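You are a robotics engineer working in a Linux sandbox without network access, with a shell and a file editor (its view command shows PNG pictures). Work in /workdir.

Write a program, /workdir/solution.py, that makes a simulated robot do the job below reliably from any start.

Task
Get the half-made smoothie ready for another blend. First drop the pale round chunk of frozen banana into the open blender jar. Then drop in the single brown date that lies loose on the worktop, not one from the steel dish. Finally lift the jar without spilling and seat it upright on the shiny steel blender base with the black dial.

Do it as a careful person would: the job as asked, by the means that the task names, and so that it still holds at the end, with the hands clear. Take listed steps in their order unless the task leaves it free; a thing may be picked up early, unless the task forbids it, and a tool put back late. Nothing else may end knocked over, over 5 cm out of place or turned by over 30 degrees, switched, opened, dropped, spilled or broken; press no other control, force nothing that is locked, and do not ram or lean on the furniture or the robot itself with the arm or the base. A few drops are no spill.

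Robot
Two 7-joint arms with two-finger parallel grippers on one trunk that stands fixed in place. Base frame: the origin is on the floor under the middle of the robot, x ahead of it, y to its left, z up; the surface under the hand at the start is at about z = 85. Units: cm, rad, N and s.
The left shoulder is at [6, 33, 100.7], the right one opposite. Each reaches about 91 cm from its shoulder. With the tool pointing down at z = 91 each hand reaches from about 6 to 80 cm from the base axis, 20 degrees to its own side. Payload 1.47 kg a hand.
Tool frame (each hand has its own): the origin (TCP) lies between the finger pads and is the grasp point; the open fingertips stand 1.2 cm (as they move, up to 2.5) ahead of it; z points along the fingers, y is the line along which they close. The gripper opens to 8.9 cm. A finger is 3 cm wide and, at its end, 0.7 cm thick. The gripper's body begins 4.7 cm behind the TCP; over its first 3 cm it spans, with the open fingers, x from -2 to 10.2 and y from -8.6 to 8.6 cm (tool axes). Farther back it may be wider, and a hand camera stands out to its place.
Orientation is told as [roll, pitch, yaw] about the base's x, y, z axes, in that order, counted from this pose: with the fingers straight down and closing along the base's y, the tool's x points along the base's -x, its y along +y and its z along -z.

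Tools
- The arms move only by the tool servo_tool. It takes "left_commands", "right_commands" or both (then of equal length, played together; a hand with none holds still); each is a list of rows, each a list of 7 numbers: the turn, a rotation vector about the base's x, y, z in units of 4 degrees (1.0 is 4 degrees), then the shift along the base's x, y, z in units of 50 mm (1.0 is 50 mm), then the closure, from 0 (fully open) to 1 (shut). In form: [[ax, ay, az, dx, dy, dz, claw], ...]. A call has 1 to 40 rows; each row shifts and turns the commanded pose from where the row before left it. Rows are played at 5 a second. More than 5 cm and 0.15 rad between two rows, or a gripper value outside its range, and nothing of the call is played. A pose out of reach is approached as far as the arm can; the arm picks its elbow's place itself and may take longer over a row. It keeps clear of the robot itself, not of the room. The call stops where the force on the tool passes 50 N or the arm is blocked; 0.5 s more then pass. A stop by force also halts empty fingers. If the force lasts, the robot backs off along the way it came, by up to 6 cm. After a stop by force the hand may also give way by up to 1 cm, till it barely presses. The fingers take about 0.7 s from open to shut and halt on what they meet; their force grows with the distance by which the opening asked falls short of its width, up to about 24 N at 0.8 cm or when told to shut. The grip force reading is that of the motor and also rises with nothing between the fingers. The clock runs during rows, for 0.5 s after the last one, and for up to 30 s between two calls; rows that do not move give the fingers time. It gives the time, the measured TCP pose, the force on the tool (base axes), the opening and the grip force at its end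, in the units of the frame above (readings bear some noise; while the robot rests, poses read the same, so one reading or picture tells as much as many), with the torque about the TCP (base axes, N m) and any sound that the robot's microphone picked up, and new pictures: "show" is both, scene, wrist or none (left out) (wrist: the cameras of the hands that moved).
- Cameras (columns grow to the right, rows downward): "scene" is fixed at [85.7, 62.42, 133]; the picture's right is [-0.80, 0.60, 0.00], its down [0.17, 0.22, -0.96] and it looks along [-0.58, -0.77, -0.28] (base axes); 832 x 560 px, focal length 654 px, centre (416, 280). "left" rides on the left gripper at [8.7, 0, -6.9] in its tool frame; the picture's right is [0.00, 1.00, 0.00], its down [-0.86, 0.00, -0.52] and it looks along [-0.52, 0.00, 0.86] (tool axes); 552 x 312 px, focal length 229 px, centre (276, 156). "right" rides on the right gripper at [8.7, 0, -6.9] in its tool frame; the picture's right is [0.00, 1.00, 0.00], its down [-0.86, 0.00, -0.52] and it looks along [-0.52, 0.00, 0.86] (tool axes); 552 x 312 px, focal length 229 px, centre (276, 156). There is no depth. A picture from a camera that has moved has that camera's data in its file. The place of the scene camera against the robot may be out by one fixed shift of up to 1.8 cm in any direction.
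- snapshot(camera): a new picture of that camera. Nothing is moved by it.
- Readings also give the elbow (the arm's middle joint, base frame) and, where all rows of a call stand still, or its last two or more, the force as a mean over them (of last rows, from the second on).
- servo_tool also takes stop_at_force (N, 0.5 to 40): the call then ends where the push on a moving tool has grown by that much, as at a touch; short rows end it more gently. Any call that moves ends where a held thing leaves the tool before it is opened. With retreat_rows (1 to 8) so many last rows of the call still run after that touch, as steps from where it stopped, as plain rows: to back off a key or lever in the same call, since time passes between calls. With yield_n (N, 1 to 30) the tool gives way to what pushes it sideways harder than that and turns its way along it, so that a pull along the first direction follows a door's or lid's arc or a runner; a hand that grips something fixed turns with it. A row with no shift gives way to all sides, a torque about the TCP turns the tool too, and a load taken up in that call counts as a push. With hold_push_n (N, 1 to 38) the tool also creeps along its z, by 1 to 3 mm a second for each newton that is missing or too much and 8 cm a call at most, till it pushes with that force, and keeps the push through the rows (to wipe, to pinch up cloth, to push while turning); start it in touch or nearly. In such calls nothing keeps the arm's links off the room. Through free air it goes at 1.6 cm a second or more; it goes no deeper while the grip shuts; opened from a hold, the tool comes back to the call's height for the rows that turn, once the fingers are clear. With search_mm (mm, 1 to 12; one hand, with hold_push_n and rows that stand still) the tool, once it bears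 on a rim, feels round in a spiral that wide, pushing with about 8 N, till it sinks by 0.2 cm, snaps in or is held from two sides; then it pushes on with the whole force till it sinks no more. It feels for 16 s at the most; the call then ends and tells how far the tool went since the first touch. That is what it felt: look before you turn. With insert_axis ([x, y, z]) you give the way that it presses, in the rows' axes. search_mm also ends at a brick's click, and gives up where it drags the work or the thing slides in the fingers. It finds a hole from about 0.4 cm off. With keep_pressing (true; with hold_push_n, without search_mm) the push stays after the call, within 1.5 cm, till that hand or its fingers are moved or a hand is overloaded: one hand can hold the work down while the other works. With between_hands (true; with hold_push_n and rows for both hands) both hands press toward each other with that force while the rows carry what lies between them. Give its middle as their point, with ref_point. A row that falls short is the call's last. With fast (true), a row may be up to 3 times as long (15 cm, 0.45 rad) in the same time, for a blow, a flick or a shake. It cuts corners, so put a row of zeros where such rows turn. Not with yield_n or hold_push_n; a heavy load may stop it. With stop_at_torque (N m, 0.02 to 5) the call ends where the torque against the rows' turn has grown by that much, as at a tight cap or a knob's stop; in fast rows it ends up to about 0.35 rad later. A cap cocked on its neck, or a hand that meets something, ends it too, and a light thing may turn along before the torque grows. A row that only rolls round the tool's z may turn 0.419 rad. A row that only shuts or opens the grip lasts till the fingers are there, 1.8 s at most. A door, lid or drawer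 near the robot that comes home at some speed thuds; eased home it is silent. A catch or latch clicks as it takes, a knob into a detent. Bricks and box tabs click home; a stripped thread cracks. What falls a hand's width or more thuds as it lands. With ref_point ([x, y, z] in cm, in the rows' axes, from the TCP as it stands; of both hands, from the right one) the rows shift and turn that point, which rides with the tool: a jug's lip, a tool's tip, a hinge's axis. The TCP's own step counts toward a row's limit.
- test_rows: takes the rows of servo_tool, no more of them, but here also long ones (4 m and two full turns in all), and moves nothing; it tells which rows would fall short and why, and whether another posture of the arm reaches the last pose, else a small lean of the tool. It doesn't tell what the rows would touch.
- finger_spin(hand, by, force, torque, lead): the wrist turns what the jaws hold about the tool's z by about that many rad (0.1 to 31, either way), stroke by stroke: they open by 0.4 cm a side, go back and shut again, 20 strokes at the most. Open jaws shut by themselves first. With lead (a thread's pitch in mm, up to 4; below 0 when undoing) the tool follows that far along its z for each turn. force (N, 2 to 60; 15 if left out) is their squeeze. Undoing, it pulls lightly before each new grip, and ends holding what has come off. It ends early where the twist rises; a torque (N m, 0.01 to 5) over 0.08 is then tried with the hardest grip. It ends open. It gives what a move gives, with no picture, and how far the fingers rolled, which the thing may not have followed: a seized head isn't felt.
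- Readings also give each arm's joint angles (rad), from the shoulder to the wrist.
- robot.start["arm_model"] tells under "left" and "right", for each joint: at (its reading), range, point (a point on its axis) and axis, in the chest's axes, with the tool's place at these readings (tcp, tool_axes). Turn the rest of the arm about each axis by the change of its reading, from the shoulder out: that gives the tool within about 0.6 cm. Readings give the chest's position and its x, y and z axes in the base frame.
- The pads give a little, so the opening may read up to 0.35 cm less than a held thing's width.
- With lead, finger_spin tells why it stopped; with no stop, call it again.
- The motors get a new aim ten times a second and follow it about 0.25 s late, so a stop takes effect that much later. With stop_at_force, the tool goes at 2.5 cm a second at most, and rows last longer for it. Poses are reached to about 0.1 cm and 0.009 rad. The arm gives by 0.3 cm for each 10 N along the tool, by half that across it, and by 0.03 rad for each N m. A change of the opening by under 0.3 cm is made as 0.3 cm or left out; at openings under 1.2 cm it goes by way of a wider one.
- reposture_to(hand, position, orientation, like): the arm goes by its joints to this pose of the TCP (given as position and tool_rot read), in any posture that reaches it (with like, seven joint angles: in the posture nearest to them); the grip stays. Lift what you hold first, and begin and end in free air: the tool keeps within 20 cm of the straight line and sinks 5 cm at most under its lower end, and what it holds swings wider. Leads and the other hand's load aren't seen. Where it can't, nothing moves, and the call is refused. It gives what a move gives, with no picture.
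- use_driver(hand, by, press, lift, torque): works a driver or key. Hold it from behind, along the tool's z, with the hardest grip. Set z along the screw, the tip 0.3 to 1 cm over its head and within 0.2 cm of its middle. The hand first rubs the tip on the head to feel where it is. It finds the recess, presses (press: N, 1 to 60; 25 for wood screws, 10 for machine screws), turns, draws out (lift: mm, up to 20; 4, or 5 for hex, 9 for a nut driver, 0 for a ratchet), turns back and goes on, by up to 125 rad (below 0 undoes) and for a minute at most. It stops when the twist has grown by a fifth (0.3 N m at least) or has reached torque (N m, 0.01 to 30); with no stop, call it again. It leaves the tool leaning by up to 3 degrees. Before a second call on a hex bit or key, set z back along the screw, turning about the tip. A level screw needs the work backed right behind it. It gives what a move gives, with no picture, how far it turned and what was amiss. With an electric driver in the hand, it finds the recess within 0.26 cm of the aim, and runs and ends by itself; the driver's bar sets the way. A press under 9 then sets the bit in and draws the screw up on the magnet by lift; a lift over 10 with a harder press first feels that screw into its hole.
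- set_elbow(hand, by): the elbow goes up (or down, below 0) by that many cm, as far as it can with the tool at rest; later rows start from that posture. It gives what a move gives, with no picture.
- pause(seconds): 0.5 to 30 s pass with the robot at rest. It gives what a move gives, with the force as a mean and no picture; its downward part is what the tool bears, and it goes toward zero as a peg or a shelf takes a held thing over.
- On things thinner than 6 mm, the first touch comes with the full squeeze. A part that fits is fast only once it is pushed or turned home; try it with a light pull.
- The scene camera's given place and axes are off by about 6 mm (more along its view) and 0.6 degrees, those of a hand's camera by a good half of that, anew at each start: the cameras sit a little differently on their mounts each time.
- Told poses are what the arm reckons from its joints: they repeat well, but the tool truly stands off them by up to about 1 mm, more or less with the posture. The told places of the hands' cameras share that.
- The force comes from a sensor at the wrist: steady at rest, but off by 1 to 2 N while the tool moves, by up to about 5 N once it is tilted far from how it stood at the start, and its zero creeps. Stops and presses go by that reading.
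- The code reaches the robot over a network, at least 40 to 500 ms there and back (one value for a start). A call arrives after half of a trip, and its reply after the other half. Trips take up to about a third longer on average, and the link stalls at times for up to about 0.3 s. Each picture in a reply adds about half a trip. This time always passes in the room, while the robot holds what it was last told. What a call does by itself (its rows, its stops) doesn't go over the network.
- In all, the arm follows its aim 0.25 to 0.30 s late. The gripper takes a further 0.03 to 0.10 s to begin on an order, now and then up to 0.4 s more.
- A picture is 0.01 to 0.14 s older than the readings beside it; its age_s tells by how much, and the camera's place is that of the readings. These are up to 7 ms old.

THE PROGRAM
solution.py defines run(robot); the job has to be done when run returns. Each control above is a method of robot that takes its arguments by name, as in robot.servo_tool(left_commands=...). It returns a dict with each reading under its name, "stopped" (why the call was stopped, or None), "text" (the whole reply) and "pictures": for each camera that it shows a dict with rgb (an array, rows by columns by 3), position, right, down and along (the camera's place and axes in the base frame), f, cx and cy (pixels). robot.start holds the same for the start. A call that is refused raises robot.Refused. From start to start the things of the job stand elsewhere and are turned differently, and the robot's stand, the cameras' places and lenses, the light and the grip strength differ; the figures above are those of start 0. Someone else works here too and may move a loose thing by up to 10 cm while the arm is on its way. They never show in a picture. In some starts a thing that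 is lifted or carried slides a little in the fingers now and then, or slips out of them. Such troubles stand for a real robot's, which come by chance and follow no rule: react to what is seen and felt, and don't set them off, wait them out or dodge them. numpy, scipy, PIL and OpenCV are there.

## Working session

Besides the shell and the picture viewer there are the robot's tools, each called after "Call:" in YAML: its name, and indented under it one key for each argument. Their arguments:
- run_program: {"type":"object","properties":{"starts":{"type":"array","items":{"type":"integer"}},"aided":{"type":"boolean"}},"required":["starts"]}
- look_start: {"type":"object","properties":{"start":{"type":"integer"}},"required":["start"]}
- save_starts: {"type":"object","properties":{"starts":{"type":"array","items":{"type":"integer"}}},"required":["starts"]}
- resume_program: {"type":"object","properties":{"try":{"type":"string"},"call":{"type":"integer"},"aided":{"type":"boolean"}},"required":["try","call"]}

Start 0 reads:
time: 0.0
left_position: [31.39, 23.4, 122.86]
left_tool_rot: [0.0, 0.0, 0.0]
left_force: [0.0, 0.0, 0.0]
left_wrist_torque: [0.0, 0.0, 0.0]
left_gripper_width: 8.87
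left_gripper_force: 0.2
left_joint angles: [1.211, -0.628, -0.435, 1.737, -0.272, 1.976, -2.4]
left_elbow: [3.28, 46.29, 127.2]
right_position: [31.7, -4.61, 126.56]
right_tool_rot: [0.0, 0.002, 0.0]
right_force: [0.0, 0.0, 0.0]
right_wrist_torque: [0.0, 0.0, 0.0]
right_gripper_width: 8.87
right_gripper_force: 0.0
right_joint angles: [1.019, -0.094, -0.164, 1.25, -0.016, 1.986, -2.292]
right_elbow: [8.0, -31.39, 130.38]
chest position: [0.01, -0.01, 100.69]
chest axes: [[1.0, 0.0, 0.0], [0.0, 1.0, 0.0], [0.0, 0.0, 1.0]]
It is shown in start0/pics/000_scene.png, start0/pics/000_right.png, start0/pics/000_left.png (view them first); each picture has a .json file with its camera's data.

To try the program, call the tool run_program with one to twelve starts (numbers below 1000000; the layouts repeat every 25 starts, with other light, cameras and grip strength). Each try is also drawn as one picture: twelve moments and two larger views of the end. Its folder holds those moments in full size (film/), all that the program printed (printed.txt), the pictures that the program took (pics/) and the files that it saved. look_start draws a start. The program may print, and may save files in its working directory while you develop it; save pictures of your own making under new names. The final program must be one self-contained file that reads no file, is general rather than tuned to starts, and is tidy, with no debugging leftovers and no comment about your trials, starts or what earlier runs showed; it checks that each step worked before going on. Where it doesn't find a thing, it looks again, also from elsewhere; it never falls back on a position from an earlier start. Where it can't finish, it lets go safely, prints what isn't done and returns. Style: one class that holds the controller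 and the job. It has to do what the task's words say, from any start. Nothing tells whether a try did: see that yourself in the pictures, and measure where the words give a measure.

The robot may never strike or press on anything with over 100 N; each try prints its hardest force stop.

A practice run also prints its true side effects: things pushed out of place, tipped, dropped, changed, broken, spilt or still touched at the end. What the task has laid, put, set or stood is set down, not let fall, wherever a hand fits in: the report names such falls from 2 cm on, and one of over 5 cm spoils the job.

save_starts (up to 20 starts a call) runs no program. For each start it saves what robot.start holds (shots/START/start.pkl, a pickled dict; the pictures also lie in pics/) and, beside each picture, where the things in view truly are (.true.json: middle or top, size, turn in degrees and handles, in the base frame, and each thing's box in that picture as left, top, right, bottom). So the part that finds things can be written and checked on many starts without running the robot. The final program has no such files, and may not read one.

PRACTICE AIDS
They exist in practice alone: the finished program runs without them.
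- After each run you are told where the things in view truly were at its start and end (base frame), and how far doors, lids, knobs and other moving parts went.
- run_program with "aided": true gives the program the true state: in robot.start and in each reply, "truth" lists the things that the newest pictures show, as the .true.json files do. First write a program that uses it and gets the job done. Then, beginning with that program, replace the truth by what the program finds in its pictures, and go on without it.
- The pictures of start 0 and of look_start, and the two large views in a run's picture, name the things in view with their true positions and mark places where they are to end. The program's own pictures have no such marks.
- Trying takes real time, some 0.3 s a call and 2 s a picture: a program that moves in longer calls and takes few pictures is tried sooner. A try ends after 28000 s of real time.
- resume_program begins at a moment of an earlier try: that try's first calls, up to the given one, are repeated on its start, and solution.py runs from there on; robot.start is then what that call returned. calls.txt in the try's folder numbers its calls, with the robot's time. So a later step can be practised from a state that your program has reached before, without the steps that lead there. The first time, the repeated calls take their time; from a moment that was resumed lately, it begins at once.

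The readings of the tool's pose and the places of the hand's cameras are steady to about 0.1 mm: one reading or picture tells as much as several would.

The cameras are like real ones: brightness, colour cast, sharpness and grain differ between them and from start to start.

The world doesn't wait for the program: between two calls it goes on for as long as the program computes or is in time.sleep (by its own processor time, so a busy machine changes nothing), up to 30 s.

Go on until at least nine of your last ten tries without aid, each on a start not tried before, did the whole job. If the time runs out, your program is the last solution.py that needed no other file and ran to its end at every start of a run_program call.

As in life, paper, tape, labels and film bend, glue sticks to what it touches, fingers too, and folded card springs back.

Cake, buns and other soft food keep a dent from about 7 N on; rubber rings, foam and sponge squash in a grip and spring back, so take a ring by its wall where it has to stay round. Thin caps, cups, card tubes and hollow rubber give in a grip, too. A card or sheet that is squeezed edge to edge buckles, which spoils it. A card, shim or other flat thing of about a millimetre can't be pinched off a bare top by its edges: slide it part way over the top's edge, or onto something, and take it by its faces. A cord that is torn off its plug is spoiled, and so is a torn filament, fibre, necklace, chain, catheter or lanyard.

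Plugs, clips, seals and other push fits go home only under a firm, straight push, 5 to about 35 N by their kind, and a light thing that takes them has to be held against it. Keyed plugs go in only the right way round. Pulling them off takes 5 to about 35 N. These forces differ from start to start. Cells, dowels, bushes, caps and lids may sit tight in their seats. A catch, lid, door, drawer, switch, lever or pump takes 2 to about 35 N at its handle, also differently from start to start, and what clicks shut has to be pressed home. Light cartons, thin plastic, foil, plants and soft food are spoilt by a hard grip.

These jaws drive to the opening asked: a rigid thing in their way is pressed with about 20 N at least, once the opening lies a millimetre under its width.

```bash
cd /workdir; ls -laR . | head -50; cat start0/pics/*.json; nproc; free -g; python3 -V; pip list 2>/dev/null
```

```text
.:
total 16
drwxr-xr-x  4 agent agent 4096 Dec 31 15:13 .
drwxr-xr-x 22 root  root  4096 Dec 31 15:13 ..
drwxr-xr-x  2 agent agent 4096 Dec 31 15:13 pics
drwxr-xr-x  3 agent agent 4096 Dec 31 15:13 start0

./pics:
total 8
drwxr-xr-x 2 agent agent 4096 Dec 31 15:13 .
drwxr-xr-x 4 agent agent 4096 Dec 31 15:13 ..

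./start0:
total 12
drwxr-xr-x 3 agent agent 4096 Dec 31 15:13 .
drwxr-xr-x 4 agent agent 4096 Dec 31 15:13 ..
drwxr-xr-x 2 agent agent 4096 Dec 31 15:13 pics

./start0/pics:
total 1080
drwxr-xr-x 2 agent agent   4096 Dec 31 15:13 .
drwxr-xr-x 3 agent agent   4096 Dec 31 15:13 ..
-rw-r--r-- 1 agent agent    192 Jan  1  1970 000_left.json
-rw-r--r-- 1 agent agent 261749 Jan  1  1970 000_left.png
-rw-r--r-- 1 agent agent    193 Jan  1  1970 000_right.json
-rw-r--r-- 1 agent agent 247646 Jan  1  1970 000_right.png
-rw-r--r-- 1 agent agent    194 Jan  1  1970 000_scene.json
-rw-r--r-- 1 agent agent 569910 Jan  1  1970 000_scene.png
{"position": [22.71, 23.49, 129.79], "right": [-0.0013, 1.0, 0.0004], "down": [0.8557, 0.0009, 0.5176], "along": [0.5176, 0.001, -0.8557], "f": 229.3, "cx": 276.0, "cy": 156.0, "age_s": 0.018}{"position": [23.13, -4.46, 133.48], "right": [-0.0023, 1.0, -0.0003], "down": [0.8564, 0.0021, 0.5163], "along": [0.5163, 0.0009, -0.8564], "f": 229.3, "cx": 276.0, "cy": 156.0, "age_s": 0.04}{"position": [85.7, 62.42, 133.0], "right": [-0.7982, 0.6024, 0.0], "down": [0.1673, 0.2217, -0.9607], "along": [-0.5787, -0.7668, -0.2777], "f": 653.9, "cx": 416.0, "cy": 280.0, "age_s": 0.082}2
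               total        used        free      shared  buff/cache   available
Mem:               3           0           3           0           0           3
Swap:              0           0           0
Python 3.13.15
```

View /workdir/start0/pics/000_scene.png

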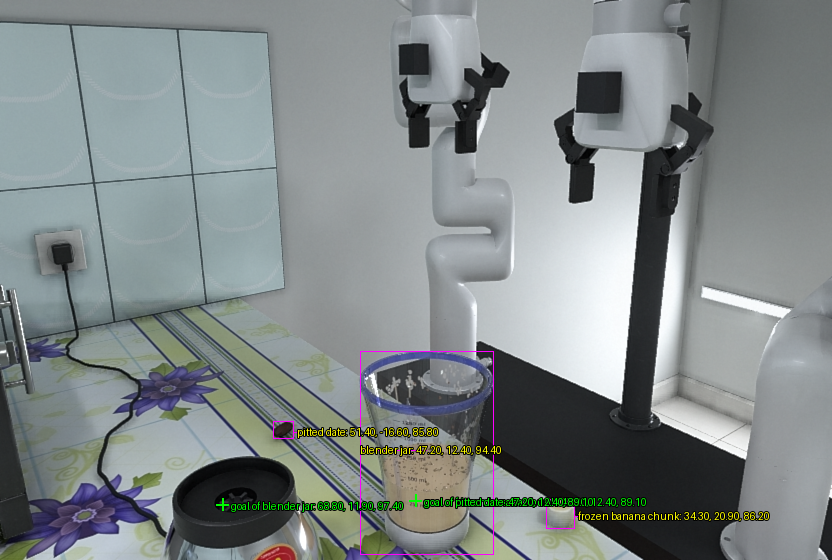

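View /workdir/start0/pics/000_right.png

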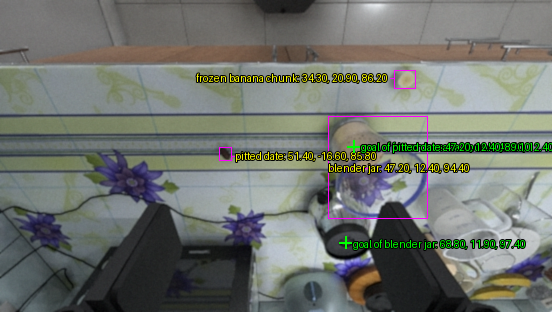

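View /workdir/start0/pics/000_left.png

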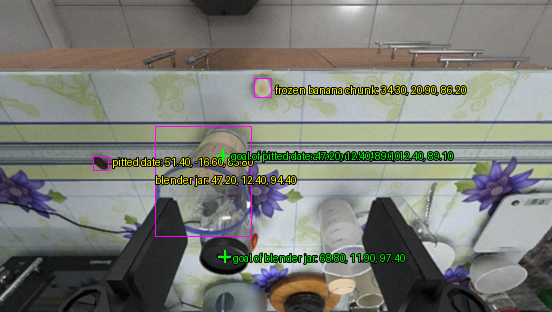

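Call:
save_starts:
  starts: [0,1,2,3,4,5,6,7,8,9,10,11,12,13,14,15,16,17,18,19]

```text
shots/0: start.pkl, pics/000_scene.true.json, pics/000_right.true.json, pics/000_left.true.json
shots/1: start.pkl, pics/000_scene.true.json, pics/000_right.true.json, pics/000_left.true.json
shots/2: start.pkl, pics/000_scene.true.json, pics/000_right.true.json, pics/000_left.true.json
shots/3: start.pkl, pics/000_scene.true.json, pics/000_right.true.json, pics/000_left.true.json
shots/4: start.pkl, pics/000_scene.true.json, pics/000_right.true.json, pics/000_left.true.json
shots/5: start.pkl, pics/000_scene.true.json, pics/000_right.true.json, pics/000_left.true.json
shots/6: start.pkl, pics/000_scene.true.json, pics/000_right.true.json, pics/000_left.true.json
shots/7: start.pkl, pics/000_scene.true.json, pics/000_right.true.json, pics/000_left.true.json
shots/8: start.pkl, pics/000_scene.true.json, pics/000_right.true.json, pics/000_left.true.json
shots/9: start.pkl, pics/000_scene.true.json, pics/000_right.true.json, pics/000_left.true.json
shots/10: start.pkl, pics/000_scene.true.json, pics/000_right.true.json, pics/000_left.true.json
shots/11: start.pkl, pics/000_scene.true.json, pics/000_right.true.json, pics/000_left.true.json
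shots/12: start.pkl, pics/000_scene.true.json, pics/000_right.true.json, pics/000_left.true.json
shots/13: start.pkl, pics/000_scene.true.json, pics/000_right.true.json, pics/000_left.true.json
shots/14: start.pkl, pics/000_scene.true.json, pics/000_right.true.json, pics/000_left.true.json
shots/15: start.pkl, pics/000_scene.true.json, pics/000_right.true.json, pics/000_left.true.json
shots/16: start.pkl, pics/000_scene.true.json, pics/000_right.true.json, pics/000_left.true.json
shots/17: start.pkl, pics/000_scene.true.json, pics/000_right.true.json, pics/000_left.true.json
shots/18: start.pkl, pics/000_scene.true.json, pics/000_right.true.json, pics/000_left.true.json
shots/19: start.pkl, pics/000_scene.true.json, pics/000_right.true.json, pics/000_left.true.json
```

```bash
cd /workdir; ls -R . | head -60; python3 -c "import cv2, scipy, numpy, PIL; print(cv2.__version__, scipy.__version__, numpy.__version__, PIL.__version__)"; python3 -c "import matplotlib"; python3 -c "import torch"; python3 -c "import sklearn"; which gcc
```

```text
.:
pics
shots
start0

./pics:

./shots:
0
1
10
11
12
13
14
15
16
17
18
19
2
3
4
5
6
7
8
9

./shots/0:
pics
start.pkl

./shots/0/pics:
000_left.json
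000_left.png
000_left.true.json
000_right.json
000_right.png
000_right.true.json
000_scene.json
000_scene.png
000_scene.true.json

./shots/1:
pics
start.pkl

./shots/1/pics:
000_left.json
000_left.png
000_left.true.json
000_right.json
000_right.png
000_right.true.json
000_scene.json
000_scene.png
000_scene.true.json

./shots/10:
4.12.0 1.16.1 2.3.5 12.3.0Traceback (most recent call last):
  File "<string>", line 1, in <module>
    import matplotlib
ModuleNotFoundError: No module named 'matplotlib'
Traceback (most recent call last):
  File "<string>", line 1, in <module>
    import torch
ModuleNotFoundError: No module named 'torch'
Traceback (most recent call last):
  File "<string>", line 1, in <module>
    import sklearn
ModuleNotFoundError: No module named 'sklearn'
which: no gcc in (/usr/local/sbin:/usr/local/bin:/usr/sbin:/usr/bin:/sbin:/bin)
```

```bash
cd /workdir; cat shots/0/pics/*.true.json; echo; python3 -c "
import pickle
d=pickle.load(open('shots/0/start.pkl','rb'))
for k,v in d.items():
    if k=='pictures':
        for c,p in v.items(): print(c,{a:(b if a!='rgb' else b.shape) for a,b in p.items()})
    else: print(k,repr(v))
"
```

```text
{"time_s": 0.0, "things": [{"name": "frozen banana chunk", "centre": [34.3, 20.9, 86.2], "size": [3.2, 3.1, 2.4], "yaw": 88.0, "tilt": 0, "foot_top_z": [85.0, 87.4], "box": [254, 78, 271, 97]}, {"name": "blender jar", "centre": [47.2, 12.4, 94.4], "size": [14.0, 14.0, 18.8], "yaw": 128.0, "tilt": 0, "foot_top_z": [85.0, 103.8], "box": [155, 126, 251, 236]}, {"name": "pitted date", "centre": [51.4, -16.6, 85.8], "size": [2.0, 3.6, 1.6], "yaw": -65.0, "tilt": 0, "foot_top_z": [85.0, 86.6], "box": [93, 156, 108, 170]}, {"name": "blender seat", "top": [68.8, 11.9, 97.4], "size": [9.8, 9.8], "yaw": -90.0}]}{"time_s": 0.0, "things":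 [{"name": "frozen banana chunk", "centre": [34.3, 20.9, 86.2], "size": [3.2, 3.1, 2.4], "yaw": 88.0, "tilt": 0, "foot_top_z": [85.0, 87.4], "box": [394, 70, 415, 88]}, {"name": "blender jar", "centre": [47.2, 12.4, 94.4], "size": [14.0, 14.0, 18.8], "yaw": 128.0, "tilt": 0, "foot_top_z": [85.0, 103.8], "box": [328, 116, 427, 218]}, {"name": "pitted date", "centre": [51.4, -16.6, 85.8], "size": [2.0, 3.6, 1.6], "yaw": -65.0, "tilt": 0, "foot_top_z": [85.0, 86.6], "box": [219, 147, 231, 160]}, {"name": "blender seat", "top": [68.8, 11.9, 97.4], "size": [9.8, 9.8], "yaw": -90.0}]}{"time_s": 0.0, "things": [{"name": "frozen banana chunk", "centre": [34.3, 20.9, 86.2], "size": [3.2, 3.1, 2.4], "yaw": 88.0, "tilt": 0, "foot_top_z": [85.0, 87.4], "box": [546, 499, 574, 528]}, {"name": "blender jar", "centre": [47.2, 12.4, 94.4], "size": [14.0, 14.0, 18.8], "yaw": 128.0, "tilt": 0, "foot_top_z": [85.0, 103.8], "box": [360, 351, 493, 554]}, {"name": "pitted date", "centre": [51.4, -16.6, 85.8], "size": [2.0, 3.6, 1.6], "yaw": -65.0, "tilt": 0, "foot_top_z": [85.0, 86.6], "box": [273, 421, 293, 438]}, {"name": "blender seat", "top": [68.8, 11.9, 97.4], "size": [9.8, 9.8], "yaw": -90.0}]}
stopped None
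text 'time: 0.0\nleft_position: [31.39, 23.4, 122.86]\nleft_tool_rot: [0.0, 0.0, 0.0]\nleft_force: [0.0, 0.0, 0.0]\nleft_wrist_torque: [0.0, 0.0, 0.0]\nleft_gripper_width: 8.87\nleft_gripper_force: 0.2\nleft_joint angles: [1.211, -0.628, -0.435, 1.737, -0.272, 1.976, -2.4]\nleft_elbow: [3.28, 46.29, 127.2]\nright_position: [31.7, -4.61, 126.56]\nright_tool_rot: [0.0, 0.002, 0.0]\nright_force: [0.0, 0.0, 0.0]\nright_wrist_torque: [0.0, 0.0, 0.0]\nright_gripper_width: 8.87\nright_gripper_force: 0.0\nright_joint angles: [1.019, -0.094, -0.164, 1.25, -0.016, 1.986, -2.292]\nright_elbow: [8.0, -31.39, 130.38]\nchest position: [0.01, -0.01, 100.69]\nchest axes: [[1.0, 0.0, 0.0], [0.0, 1.0, 0.0], [0.0, 0.0, 1.0]]'
time 0.0
left_position [31.39, 23.4, 122.86]
left_tool_rot [0.0, 0.0, 0.0]
left_force [0.0, 0.0, 0.0]
left_wrist_torque [0.0, 0.0, 0.0]
left_gripper_width 8.87
left_gripper_force 0.2
left_joint angles [1.211, -0.628, -0.435, 1.737, -0.272, 1.976, -2.4]
left_elbow [3.28, 46.29, 127.2]
right_position [31.7, -4.61, 126.56]
right_tool_rot [0.0, 0.002, 0.0]
right_force [0.0, 0.0, 0.0]
right_wrist_torque [0.0, 0.0, 0.0]
right_gripper_width 8.87
right_gripper_force 0.0
right_joint angles [1.019, -0.094, -0.164, 1.25, -0.016, 1.986, -2.292]
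right_elbow [8.0, -31.39, 130.38]
chest position [0.01, -0.01, 100.69]
chest axes [[1.0, 0.0, 0.0], [0.0, 1.0, 0.0], [0.0, 0.0, 1.0]]
scene {'position': array([ 85.7 ,  62.42, 133.  ]), 'right': array([-0.7982,  0.6024,  0.    ]), 'down': array([ 0.1673,  0.2217, -0.9607]), 'along': array([-0.5787, -0.7668, -0.2777]), 'f': 653.9, 'cx': 416.0, 'cy': 280.0, 'age_s': 0.082, 'rgb': (560, 832, 3)}
right {'position': array([ 23.13,  -4.46, 133.48]), 'right': array([-2.3e-03,  1.0e+00, -3.0e-04]), 'down': array([0.8564, 0.0021, 0.5163]), 'along': array([ 0.5163,  0.0009, -0.8564]), 'f': 229.3, 'cx': 276.0, 'cy': 156.0, 'age_s': 0.04, 'rgb': (312, 552, 3)}
left {'position': array([ 22.71,  23.49, 129.79]), 'right': array([-1.3e-03,  1.0e+00,  4.0e-04]), 'down': array([0.8557, 0.0009, 0.5176]), 'along': array([ 0.5176,  0.001 , -0.8557]), 'f': 229.3, 'cx': 276.0, 'cy': 156.0, 'age_s': 0.018, 'rgb': (312, 552, 3)}
arm_model {'left': {'at': [1.21056, -0.62884, -0.43389, 1.73608, -0.27262, 1.97501, -2.3993], 'range': [[-3.05433, 3.05433], [-2.02458, 2.05949], [-3.05433, 3.05433], [-0.05236, 3.15905], [-3.05433, 3.05433], [-1.65806, 3.10669], [-3.05433, 3.05433]], 'point': [[6.0, 33.0, 0.0], [6.0, 33.0, 0.0], [-0.08, 49.13, 23.69], [3.35, 46.3, 26.5], [25.79, 28.53, 46.83], [25.79, 28.53, 46.83], [31.4, 23.4, 37.14]], 'axis': [[0.0, 0.0, -1.0], [0.9358, 0.3525, 0.0], [0.2074, -0.5505, -0.8087], [0.7292, 0.638, -0.2474], [-0.6773, 0.6216, -0.3935], [0.6761, 0.7368, 0.0002], [-0.0003, 0.0, 1.0]], 'slides': [False, False, False, False, False, False, False], 'tcp': [31.4, 23.4, 22.16], 'tool_axes': [[-1.0, 0.0002, -0.0003], [0.0002, 1.0, 0.0], [0.0003, 0.0, -1.0]]}, 'right': {'at': [1.01892, -0.09512, -0.16336, 1.25053, -0.01623, 1.98618, -2.29249], 'range': [[-3.05433, 3.05433], [-2.02458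, 2.05949], [-3.05433, 3.05433], [-0.05236, 3.15905], [-3.05433, 3.05433], [-1.65806, 3.10669], [-3.05433, 3.05433]], 'point': [[6.0, -33.0, 0.0], [6.0, -33.0, 0.0], [4.54, -35.37, 29.17], [7.97, -31.43, 29.66], [26.71, -10.31, 50.54], [26.71, -10.31, 50.54], [31.72, -4.6, 40.83]], 'axis': [[0.0, 0.0, 1.0], [-0.8515, 0.5243, 0.0], [-0.0498, -0.0809, 0.9955], [-0.7554, 0.6551, 0.0154], [0.6045, 0.6875, 0.4024], [-0.7512, 0.6601, 0.0006], [-0.0013, -0.0005, -1.0]], 'slides': [False, False, False, False, False, False, False], 'tcp': [31.7, -4.61, 25.85], 'tool_axes': [[-1.0, -0.0007, 0.0013], [-0.0007, 1.0, -0.0005], [-0.0013, -0.0005, -1.0]]}}
```

View /workdir/shots/0/pics/000_scene.png

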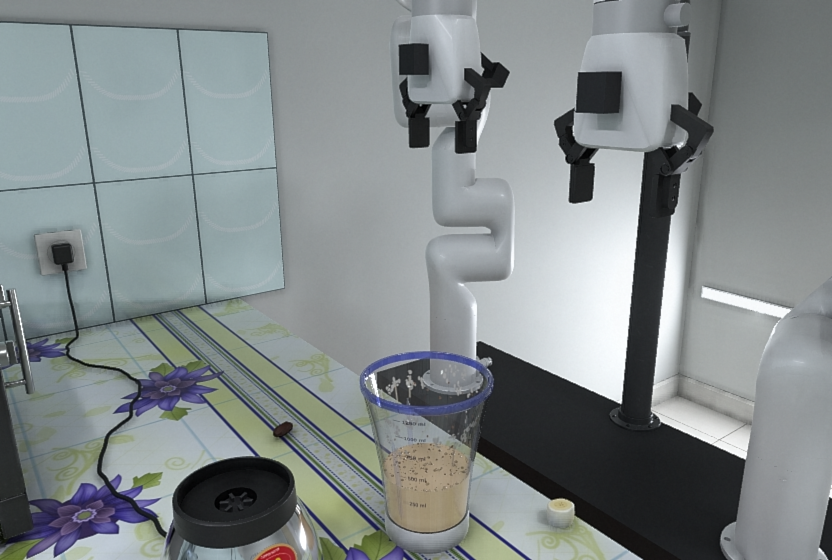

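Call:
save_starts:
  starts: [20,21,22,23,24,25,26,27,28,29,30,31,32,33,34,35,36,37,38,39]

```text
shots/20: start.pkl, pics/000_scene.true.json, pics/000_right.true.json, pics/000_left.true.json
shots/21: start.pkl, pics/000_scene.true.json, pics/000_right.true.json, pics/000_left.true.json
shots/22: start.pkl, pics/000_scene.true.json, pics/000_right.true.json, pics/000_left.true.json
shots/23: start.pkl, pics/000_scene.true.json, pics/000_right.true.json, pics/000_left.true.json
shots/24: start.pkl, pics/000_scene.true.json, pics/000_right.true.json, pics/000_left.true.json
shots/25: start.pkl, pics/000_scene.true.json, pics/000_right.true.json, pics/000_left.true.json
shots/26: start.pkl, pics/000_scene.true.json, pics/000_right.true.json, pics/000_left.true.json
shots/27: start.pkl, pics/000_scene.true.json, pics/000_right.true.json, pics/000_left.true.json
shots/28: start.pkl, pics/000_scene.true.json, pics/000_right.true.json, pics/000_left.true.json
shots/29: start.pkl, pics/000_scene.true.json, pics/000_right.true.json, pics/000_left.true.json
shots/30: start.pkl, pics/000_scene.true.json, pics/000_right.true.json, pics/000_left.true.json
shots/31: start.pkl, pics/000_scene.true.json, pics/000_right.true.json, pics/000_left.true.json
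shots/32: start.pkl, pics/000_scene.true.json, pics/000_right.true.json, pics/000_left.true.json
shots/33: start.pkl, pics/000_scene.true.json, pics/000_right.true.json, pics/000_left.true.json
shots/34: start.pkl, pics/000_scene.true.json, pics/000_right.true.json, pics/000_left.true.json
shots/35: start.pkl, pics/000_scene.true.json, pics/000_right.true.json, pics/000_left.true.json
shots/36: start.pkl, pics/000_scene.true.json, pics/000_right.true.json, pics/000_left.true.json
shots/37: start.pkl, pics/000_scene.true.json, pics/000_right.true.json, pics/000_left.true.json
shots/38: start.pkl, pics/000_scene.true.json, pics/000_right.true.json, pics/000_left.true.json
shots/39: start.pkl, pics/000_scene.true.json, pics/000_right.true.json, pics/000_left.true.json
```

```bash
cd /workdir; mkdir -p dev; cat > dev/tab.py <<'E'
import json,pickle,sys,glob
import numpy as np
for s in range(40):
    try: d=pickle.load(open(f'shots/{s}/start.pkl','rb'))
    except: continue
    T={}
    vis={}
    for c in ['scene','left','right']:
        for t in json.load(open(f'shots/{s}/pics/000_{c}.true.json'))['things']:
            T[t['name']]=t; vis.setdefault(t['name'],''); vis[t['name']]+=c[0]
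    print(s,'L',d['left_position'],'R',d['right_position'],'cam',d['scene']['position'],d['scene']['f'], d['left']['f'])
    for k,t in T.items(): print('    ',k,vis[k],t.get('centre',t.get('top')),t['size'],t['yaw'],t.get('foot_top_z'))
E
python3 dev/tab.py
```

```text
Traceback (most recent call last):
  File "/workdir/dev/tab.py", line 11, in <module>
    print(s,'L',d['left_position'],'R',d['right_position'],'cam',d['scene']['position'],d['scene']['f'], d['left']['f'])
                                                                 ~^^^^^^^^^
KeyError: 'scene'
```

```bash
cd /workdir; sed -i "s/d\['scene'\]/d['pictures']['scene']/g; s/d\['left'\]/d['pictures']['left']/g" dev/tab.py; python3 dev/tab.py
```

```text
0 L [31.39, 23.4, 122.86] R [31.7, -4.61, 126.56] cam [ 85.7   62.42 133.  ] 653.9 229.3
     frozen banana chunk slr [34.3, 20.9, 86.2] [3.2, 3.1, 2.4] 88.0 [85.0, 87.4]
     blender jar slr [47.2, 12.4, 94.4] [14.0, 14.0, 18.8] 128.0 [85.0, 103.8]
     pitted date slr [51.4, -16.6, 85.8] [2.0, 3.6, 1.6] -65.0 [85.0, 86.6]
     blender seat slr [68.8, 11.9, 97.4] [9.8, 9.8] -90.0 None
1 L [30.32, 10.42, 126.53] R [30.21, -10.69, 126.65] cam [ 80.14  69.23 129.88] 575.6 229.3
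     frozen banana chunk slr [51.0, 24.2, 86.2] [3.2, 3.1, 2.4] 141.0 [85.0, 87.4]
     blender jar slr [45.9, -4.4, 94.4] [14.0, 14.0, 18.8] 45.0 [85.0, 103.8]
     pitted date slr [53.8, -34.8, 85.8] [2.0, 3.6, 1.6] 0.0 [85.0, 86.6]
     blender seat slr [68.8, 11.9, 97.4] [9.8, 9.8] -90.0 None
2 L [36.94, 12.93, 125.13] R [30.14, -10.78, 130.15] cam [ 76.71  77.56 133.7 ] 543.7 229.3
     frozen banana chunk slr [59.2, 31.8, 86.2] [3.2, 3.1, 2.4] 103.0 [85.0, 87.4]
     blender jar slr [44.3, -3.7, 94.4] [14.0, 14.0, 18.8] -18.0 [85.0, 103.8]
     pitted date slr [56.5, -34.4, 85.8] [2.0, 3.6, 1.6] -70.0 [85.0, 86.6]
     blender seat slr [73.8, 6.9, 97.4] [9.8, 9.8] -90.0 None
3 L [38.11, 26.17, 125.42] R [31.15, -7.64, 128.02] cam [101.34 -48.4  131.6 ] 632.5 229.3
     frozen banana chunk slr [58.2, 52.6, 86.2] [3.2, 3.1, 2.4] 9.0 [85.0, 87.4]
     blender jar slr [51.6, 11.0, 94.4] [14.0, 14.0, 18.8] 128.0 [85.0, 103.8]
     pitted date slr [50.4, -8.9, 85.8] [2.0, 3.6, 1.6] 17.0 [85.0, 86.6]
     blender seat slr [73.8, 6.9, 97.4] [9.8, 9.8] -90.0 None
4 L [30.21, 24.84, 129.29] R [31.88, -3.29, 126.05] cam [ 81.79 -58.24 144.84] 654.7 229.3
     frozen banana chunk slr [44.7, 36.5, 86.2] [3.2, 3.1, 2.4] -47.0 [85.0, 87.4]
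     blender jar slr [40.7, 12.4, 94.4] [14.0, 14.0, 18.8] -125.0 [85.0, 103.8]
     pitted date slr [36.5, -14.1, 85.8] [2.0, 3.6, 1.6] 130.0 [85.0, 86.6]
     blender seat slr [68.8, 6.9, 97.4] [9.8, 9.8] -90.0 None
5 L [37.42, 11.54, 122.79] R [27.66, -16.09, 128.58] cam [ 94.48  58.69 124.83] 693.5 229.3
     frozen banana chunk slr [36.0, 18.0, 86.2] [3.2, 3.1, 2.4] 85.0 [85.0, 87.4]
     blender jar slr [54.3, -17.2, 94.4] [14.0, 14.0, 18.8] -72.0 [85.0, 103.8]
     pitted date slr [35.9, -18.6, 85.8] [2.0, 3.6, 1.6] -84.0 [85.0, 86.6]
     blender seat slr [68.8, 1.9, 97.4] [9.8, 9.8] -90.0 NoneTraceback (most recent call last):
  File "/workdir/dev/tab.py", line 12, in <module>
    for k,t in T.items(): print('    ',k,vis[k],t.get('centre',t.get('top')),t['size'],t['yaw'],t.get('foot_top_z'))
                                                                             ~^^^^^^^^
KeyError: 'size'
```

```bash
cd /workdir; sed -i "s/t\['size'\],t\['yaw'\]/t.get('size'),t.get('yaw')/g" dev/tab.py; python3 dev/tab.py | tail -n +26 | cut -c1-130 | head -130; cat shots/5/pics/000_scene.true.json
```

```text
5 L [37.42, 11.54, 122.79] R [27.66, -16.09, 128.58] cam [ 94.48  58.69 124.83] 693.5 229.3
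     frozen banana chunk slr [36.0, 18.0, 86.2] [3.2, 3.1, 2.4] 85.0 [85.0, 87.4]
     blender jar slr [54.3, -17.2, 94.4] [14.0, 14.0, 18.8] -72.0 [85.0, 103.8]
     pitted date slr [35.9, -18.6, 85.8] [2.0, 3.6, 1.6] -84.0 [85.0, 86.6]
     blender seat slr [68.8, 1.9, 97.4] [9.8, 9.8] -90.0 None
     blender drive coupling slr [68.8, 1.9, 96.8] None None None
     blender speed dial slr [61.7, -2.9, 89.0] None None None
6 L [38.15, 8.87, 122.84] R [29.59, -12.34, 128.75] cam [ 86.49  92.95 138.61] 769.3 229.3
     frozen banana chunk slr [52.6, 14.2, 86.2] [3.2, 3.1, 2.4] -73.0 [85.0, 87.4]
     blender jar slr [39.3, 2.4, 94.4] [14.0, 14.0, 18.8] 55.0 [85.0, 103.8]
     pitted date slr [53.6, -46.4, 85.8] [2.0, 3.6, 1.6] -94.0 [85.0, 86.6]
     blender seat slr [68.8, 6.9, 97.4] [9.8, 9.8] -90.0 None
     blender drive coupling slr [68.8, 6.9, 96.8] None None None
     blender speed dial slr [61.7, 2.1, 89.0] None None None
     blender base slr [68.8, 6.9, 91.9] [15.3, 15.3, 13.8] -90.0 [85.0, 98.8]
7 L [28.19, 15.24, 129.35] R [37.63, -10.89, 122.84] cam [ 97.39 -49.59 125.81] 586.9 229.3
     frozen banana chunk slr [38.8, 23.7, 86.2] [3.2, 3.1, 2.4] -158.0 [85.0, 87.4]
     blender jar slr [40.0, 5.3, 94.4] [14.0, 14.0, 18.8] 157.0 [85.0, 103.8]
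     pitted date slr [53.0, -11.7, 85.8] [2.0, 3.6, 1.6] 14.0 [85.0, 86.6]
     blender seat slr [68.8, 11.9, 97.4] [9.8, 9.8] -90.0 None
8 L [32.74, 21.62, 127.7] R [38.08, -9.08, 122.87] cam [ 67.6  104.38 154.35] 769.3 229.3
     frozen banana chunk slr [36.7, 24.6, 86.2] [3.2, 3.1, 2.4] 87.0 [85.0, 87.4]
     blender jar slr [46.2, 10.5, 94.4] [14.0, 14.0, 18.8] -113.0 [85.0, 103.8]
     pitted date slr [55.2, -24.4, 85.8] [2.0, 3.6, 1.6] -147.0 [85.0, 86.6]
     blender seat slr [68.8, 11.9, 97.4] [9.8, 9.8] -90.0 None
     blender speed dial slr [61.7, 7.1, 89.0] None None None
9 L [28.66, 14.34, 128.32] R [34.82, -17.85, 126.12] cam [ 19.72  73.91 145.16] 585.0 229.3
     frozen banana chunk slr [47.9, 28.0, 86.2] [3.2, 3.1, 2.4] -167.0 [85.0, 87.4]
     blender jar slr [44.7, -5.2, 94.4] [14.0, 14.0, 18.8] 8.0 [85.0, 103.8]
     pitted date slr [39.3, -29.3, 85.8] [2.0, 3.6, 1.6] -18.0 [85.0, 86.6]
     blender seat slr [73.8, 16.9, 97.4] [9.8, 9.8] -90.0 None
10 L [34.2, 19.12, 122.86] R [38.24, -8.23, 122.83] cam [ 49.02  88.25 125.3 ] 602.8 229.3
     frozen banana chunk slr [39.4, 30.7, 86.2] [3.2, 3.1, 2.4] -122.0 [85.0, 87.4]
     blender jar slr [50.5, 5.9, 94.4] [14.0, 14.0, 18.8] 170.0 [85.0, 103.8]
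     pitted date slr [40.0, -21.2, 85.8] [2.0, 3.6, 1.6] -122.0 [85.0, 86.6]
     blender seat slr [73.8, 6.9, 97.4] [9.8, 9.8] -90.0 None
11 L [32.45, 21.91, 125.04] R [31.39, -6.46, 122.83] cam [ 98.64 118.62 139.12] 769.3 229.3
     frozen banana chunk slr [57.2, 46.3, 86.2] [3.2, 3.1, 2.4] -88.0 [85.0, 87.4]
     blender jar slr [43.0, 4.4, 94.4] [14.0, 14.0, 18.8] -98.0 [85.0, 103.8]
     pitted date slr [55.5, -35.5, 85.8] [2.0, 3.6, 1.6] -13.0 [85.0, 86.6]
     blender seat slr [73.8, 11.9, 97.4] [9.8, 9.8] -90.0 None
12 L [33.72, 19.87, 122.8] R [31.46, -5.99, 122.82] cam [ 89.69 -48.31 138.39] 569.8 229.3
     frozen banana chunk slr [44.9, 38.9, 86.2] [3.2, 3.1, 2.4] 134.0 [85.0, 87.4]
     blender jar slr [38.7, 3.5, 94.4] [14.0, 14.0, 18.8] -69.0 [85.0, 103.8]
     pitted date slr [55.3, -7.2, 85.8] [2.0, 3.6, 1.6] -121.0 [85.0, 86.6]
     blender seat slr [68.8, 11.9, 97.4] [9.8, 9.8] -90.0 None
     blender drive coupling slr [68.8, 11.9, 96.8] None None None
13 L [37.08, 12.6, 122.84] R [34.05, -19.35, 126.61] cam [ 76.85  71.68 132.06] 646.2 229.3
     frozen banana chunk slr [30.5, 27.5, 86.2] [3.2, 3.1, 2.4] 144.0 [85.0, 87.4]
     blender jar slr [47.4, -2.5, 94.4] [14.0, 14.0, 18.8] 0.0 [85.0, 103.8]
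     pitted date slr [40.0, -45.5, 85.8] [2.0, 3.6, 1.6] 111.0 [85.0, 86.6]
     blender seat slr [63.8, 6.9, 97.4] [9.8, 9.8] -90.0 None
     blender drive coupling slr [63.8, 6.9, 96.8] None None None
     blender speed dial slr [56.7, 2.1, 89.0] None None None
     blender base slr [63.8, 6.9, 91.9] [15.3, 15.3, 13.8] -90.0 [85.0, 98.8]
14 L [33.95, 19.46, 125.32] R [37.55, -11.02, 122.82] cam [100.72  65.11 138.27] 695.9 229.3
     frozen banana chunk slr [33.5, 41.8, 86.2] [3.2, 3.1, 2.4] 89.0 [85.0, 87.4]
     blender jar slr [39.9, -0.4, 94.4] [14.0, 14.0, 18.8] 60.0 [85.0, 103.8]
     pitted date slr [46.8, -15.7, 85.8] [2.0, 3.6, 1.6] -16.0 [85.0, 86.6]
     blender seat slr [68.8, 6.9, 97.4] [9.8, 9.8] -90.0 None
     blender speed dial slr [61.7, 2.1, 89.0] None None None
     blender drive coupling slr [68.8, 6.9, 96.8] None None None
15 L [32.3, 22.15, 122.83] R [43.41, -32.98, 122.84] cam [ 86.83  70.68 138.67] 597.7 229.3
     frozen banana chunk slr [45.3, 34.3, 86.2] [3.2, 3.1, 2.4] -61.0 [85.0, 87.4]
     blender jar slr [42.3, 19.2, 94.4] [14.0, 14.0, 18.8] -54.0 [85.0, 103.8]
     pitted date slr [54.9, -10.3, 85.8] [2.0, 3.6, 1.6] -67.0 [85.0, 86.6]
     blender seat slr [68.7, 11.9, 97.4] [9.8, 9.8] -90.0 None
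16 L [30.16, 10.78, 127.68] R [29.27, -12.96, 127.9] cam [ 99.46 -68.83 136.82] 617.9 229.3
     frozen banana chunk slr [47.5, 21.6, 86.2] [3.2, 3.1, 2.4] 156.0 [85.0, 87.4]
     blender jar slr [43.3, 2.5, 94.4] [14.0, 14.0, 18.8] 83.0 [85.0, 103.8]
     pitted date slr [41.6, -41.0, 85.8] [2.0, 3.6, 1.6] 49.0 [85.0, 86.6]
     blender seat slr [68.8, 6.9, 97.4] [9.8, 9.8] -90.0 None
17 L [29.29, 13.01, 130.57] R [29.9, -11.43, 126.97] cam [ 85.39  80.36 147.13] 564.1 229.3
     frozen banana chunk slr [53.1, 44.3, 86.2] [3.2, 3.1, 2.4] 144.0 [85.0, 87.4]
     blender jar slr [49.2, 7.0, 94.4] [14.0, 14.0, 18.8] -91.0 [85.0, 103.8]
     pitted date slr [55.3, -41.7, 85.8] [2.0, 3.6, 1.6] -98.0 [85.0, 86.6]
     blender seat slr [68.8, 6.9, 97.4] [9.8, 9.8] -90.0 None
18 L [35.14, 17.21, 122.86] R [37.51, -11.25, 122.83] cam [ 27.56  91.07 139.23] 593.7 229.3
     frozen banana chunk slr [39.6, 40.8, 86.2] [3.2, 3.1, 2.4] 57.0 [85.0, 87.4]
     blender jar slr [43.1, -12.0, 94.4] [14.0, 14.0, 18.8] 4.0 [85.0, 103.8]
     pitted date slr [54.6, -10.2, 85.8] [2.0, 3.6, 1.6] 62.0 [85.0, 86.6]
     blender seat slr [73.8, 6.9, 97.4] [9.8, 9.8] -90.0 None
19 L [27.16, 17.11, 129.75] R [37.55, -11.04, 122.83] cam [ 17.09  78.05 133.22] 544.9 229.3
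     frozen banana chunk slr [41.5, 31.9, 86.2] [3.2, 3.1, 2.4] 45.0 [85.0, 87.4]
     blender jar slr [43.7, 12.1, 94.4] [14.0, 14.0, 18.8] 55.0 [85.0, 103.8]
     pitted date slr [43.8, -27.7, 85.8] [2.0, 3.6, 1.6] -158.0 [85.0, 86.6]
     blender seat slr [68.8, 6.9, 97.4] [9.8, 9.8] -90.0 None
     blender speed dial slr [61.7, 2.1, 89.0] None None None
     blender drive coupling slr [68.8, 6.9, 96.8] None None None
20 L [31.2, 7.33, 125.62] R [35.43, -16.63, 125.26] cam [ 17.54  99.45 131.25] 769.3 229.3
     frozen banana chunk slr [51.0, 12.8, 86.2] [3.2, 3.1, 2.4] 46.0 [85.0, 87.4]
     blender jar slr [46.0, 0.4, 94.4] [14.0, 14.0, 18.8] 175.0 [85.0, 103.8]
     pitted date slr [35.9, -41.8, 85.8] [2.0, 3.6, 1.6] -111.0 [85.0, 86.6]
     blender seat slr [68.8, 6.9, 97.4] [9.8, 9.8] -90.0 None
21 L [31.19, 7.13, 127.62] R [29.49, -12.45, 129.74] cam [ 96.09 116.78 134.07] 769.3 229.3
     frozen banana chunk slr [57.7, 40.3, 86.2] [3.2, 3.1, 2.4] 147.0 [85.0, 87.4]
     blender jar slr [53.3, -12.7, 94.4] [14.0, 14.0, 18.8] -120.0 [85.0, 103.8]
     pitted date slr [52.5, -50.6, 85.8] [2.0, 3.6, 1.6] -7.0 [85.0, 86.6]
     blender seat slr [73.8, 6.9, 97.4] [9.8, 9.8] -90.0 None
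22 L [32.16, 22.32, 125.36] R [38.69, -5.82, 122.82] cam [ 27.16 -65.99 127.33] 567.6 229.3
     frozen banana chunk slr [41.9, 38.1, 86.2] [3.2, 3.1, 2.4] 107.0 [85.0, 87.4]
     blender jar slr [49.8, 8.2, 94.4] [14.0, 14.0, 18.8] 146.0 [85.0, 103.8]
     pitted date slr [45.4, -13.4, 85.8] [2.0, 3.6, 1.6] -101.0 [85.0, 86.6]
     blender seat slr [68.8, 6.9, 97.4] [9.8, 9.8] -90.0 None
     blender speed dial slr [61.7, 2.1, 89.0] None None None
     blender drive coupling slr [68.8, 6.9, 96.8] None None None
23 L [34.09, 19.33, 122.86] R [37.84, -10.03, 122.86] cam [ 66.08  79.12 138.11] 540.4 229.3
     frozen banana chunk slr [52.4, 33.7, 86.2] [3.2, 3.1, 2.4] 1.0 [85.0, 87.4]
     blender jar slr [40.5, 15.3, 94.4] [14.0, 14.0, 18.8] -30.0 [85.0, 103.8]
     pitted date slr [50.5, -21.6, 85.8] [2.0, 3.6, 1.6] 142.0 [85.0, 86.6]
     blender seat slr [68.8, 6.9, 97.4] [9.8, 9.8] -90.0 None
     blender speed dial slr [61.7, 2.1, 89.0] None None None
     blender drive coupling slr [68.8, 6.9, 96.8] None None None
24 L [28.56, 14.54, 128.6] R [29.74, -11.96, 128.54] cam [ 83.31 -70.45 148.44] 531.9 229.3
     frozen banana chunk slr [52.7, 47.9, 86.2] [3.2, 3.1, 2.4] 13.0 [85.0, 87.4]
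     blender jar slr [43.9, -5.4, 94.4] [14.0, 14.0, 18.8] 34.0 [85.0, 103.8]
     pitted date slr [58.6, -32.8, 85.8] [2.0, 3.6, 1.6] 159.0 [85.0, 86.6]
     blender seat slr [73.8, 6.9, 97.4] [9.8, 9.8] -90.0 None
25 L [30.89, 24.11, 125.68] R [37.01, -12.76, 122.85] cam [ 82.73 -57.88 140.41] 559.1 229.3
     frozen banana chunk slr [34.3, 20.9, 86.2] [3.2, 3.1, 2.4] 88.0 [85.0, 87.4]
     blender jar slr [47.2, 12.4, 94.4] [14.0, 14.0, 18.8] 128.0 [85.0, 103.8]
     pitted date slr [51.4, -16.6, 85.8] [2.0, 3.6, 1.6] -65.0 [85.0, 86.6]
     blender seat slr [68.8, 11.9, 97.4] [9.8, 9.8] -90.0 None
26 L [35.01, 17.49, 122.95] R [34.56, -18.47, 122.78] cam [ 77.97  66.5  141.01] 567.2 229.3
     frozen banana chunk slr [51.0, 24.2, 86.2] [3.2, 3.1, 2.4] 141.0 [85.0, 87.4]
     blender jar slr [45.9, -4.4, 94.4] [14.0, 14.0, 18.8] 45.0 [85.0, 103.8]
     pitted date slr [53.8, -34.8, 85.8] [2.0, 3.6, 1.6] 0.0 [85.0, 86.6]
     blender seat slr [68.8, 11.9, 97.4] [9.8, 9.8] -90.0 None
     blender drive coupling slr [68.8, 11.9, 96.8] None None None
     blender speed dial slr [61.7, 7.1, 89.0] None None None
{"time_s": 0.0, "things": [{"name": "frozen banana chunk", "centre": [36.0, 18.0, 86.2], "size": [3.2, 3.1, 2.4], "yaw": 85.0, "tilt": 0, "foot_top_z": [85.0, 87.4], "box": [536, 504, 566, 534]}, {"name": "blender jar", "centre": [54.3, -17.2, 94.4], "size": [14.0, 14.0, 18.8], "yaw": -72.0, "tilt": 0, "foot_top_z": [85.0, 103.8], "box": [170, 315, 290, 480]}, {"name": "pitted date", "centre": [35.9, -18.6, 85.8], "size": [2.0, 3.6, 1.6], "yaw": -84.0, "tilt": 0, "foot_top_z": [85.0, 86.6], "box": [336, 418, 357, 432]}, {"name": "blender seat", "top": [68.8, 1.9, 97.4], "size": [9.8, 9.8], "yaw": -90.0}, {"name": "blender drive coupling", "centre": [68.8, 1.9, 96.8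], "moves": "turns", "axis": [0.0, 0.0, 1.0], "pivot": [68.8, 1.9, 96.3], "now": 0.0, "shut_open": [0.0, 360.0], "box": [174, 456, 208, 470]}, {"name": "blender speed dial", "centre": [61.7, -2.9, 89.0], "handles": [[61.3, -3.2, 89.0]], "moves": "turns", "axis": [0.83, 0.56, 0.0], "pivot": [62.3, -2.5, 89.0], "now": 0.0, "shut_open": [0.0, 100.0]}]}
```

```bash
cd /workdir; cat > dev/mont.py <<'E'
import sys,cv2,numpy as np
def mont(files,cols,scale=1.0,out='dev/m.png',labels=None):
    ims=[]
    for i,f in enumerate(files):
        im=cv2.imread(f) if isinstance(f,str) else f
        im=cv2.resize(im,None,fx=scale,fy=scale,interpolation=cv2.INTER_AREA if scale<1 else cv2.INTER_CUBIC)
        if labels: cv2.putText(im,str(labels[i]),(4,16),0,0.55,(0,0,255),2)
        ims.append(im)
    h=max(i.shape[0] for i in ims);w=max(i.shape[1] for i in ims)
    rows=(len(ims)+cols-1)//cols
    M=np.zeros((rows*h,cols*w,3),np.uint8)
    for k,im in enumerate(ims):
        M[k//cols*h:k//cols*h+im.shape[0],k%cols*w:k%cols*w+im.shape[1]]=im
    cv2.imwrite(out,M)
if __name__=='__main__':
    mont(sys.argv[4:],int(sys.argv[2]),float(sys.argv[3]),sys.argv[1],[f.replace('/pics','')[-22:] for f in sys.argv[4:]])
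E
python3 dev/mont.py dev/m1.png 3 0.75 shots/{3,4,6,9,11,13,18,22,24}/pics/000_scene.png; python3 dev/mont.py dev/m2.png 3 1 shots/{2,3,4,5,6,11,13,17,21,24,20,12}/pics/000_left.png
```

```text
(no output)
```

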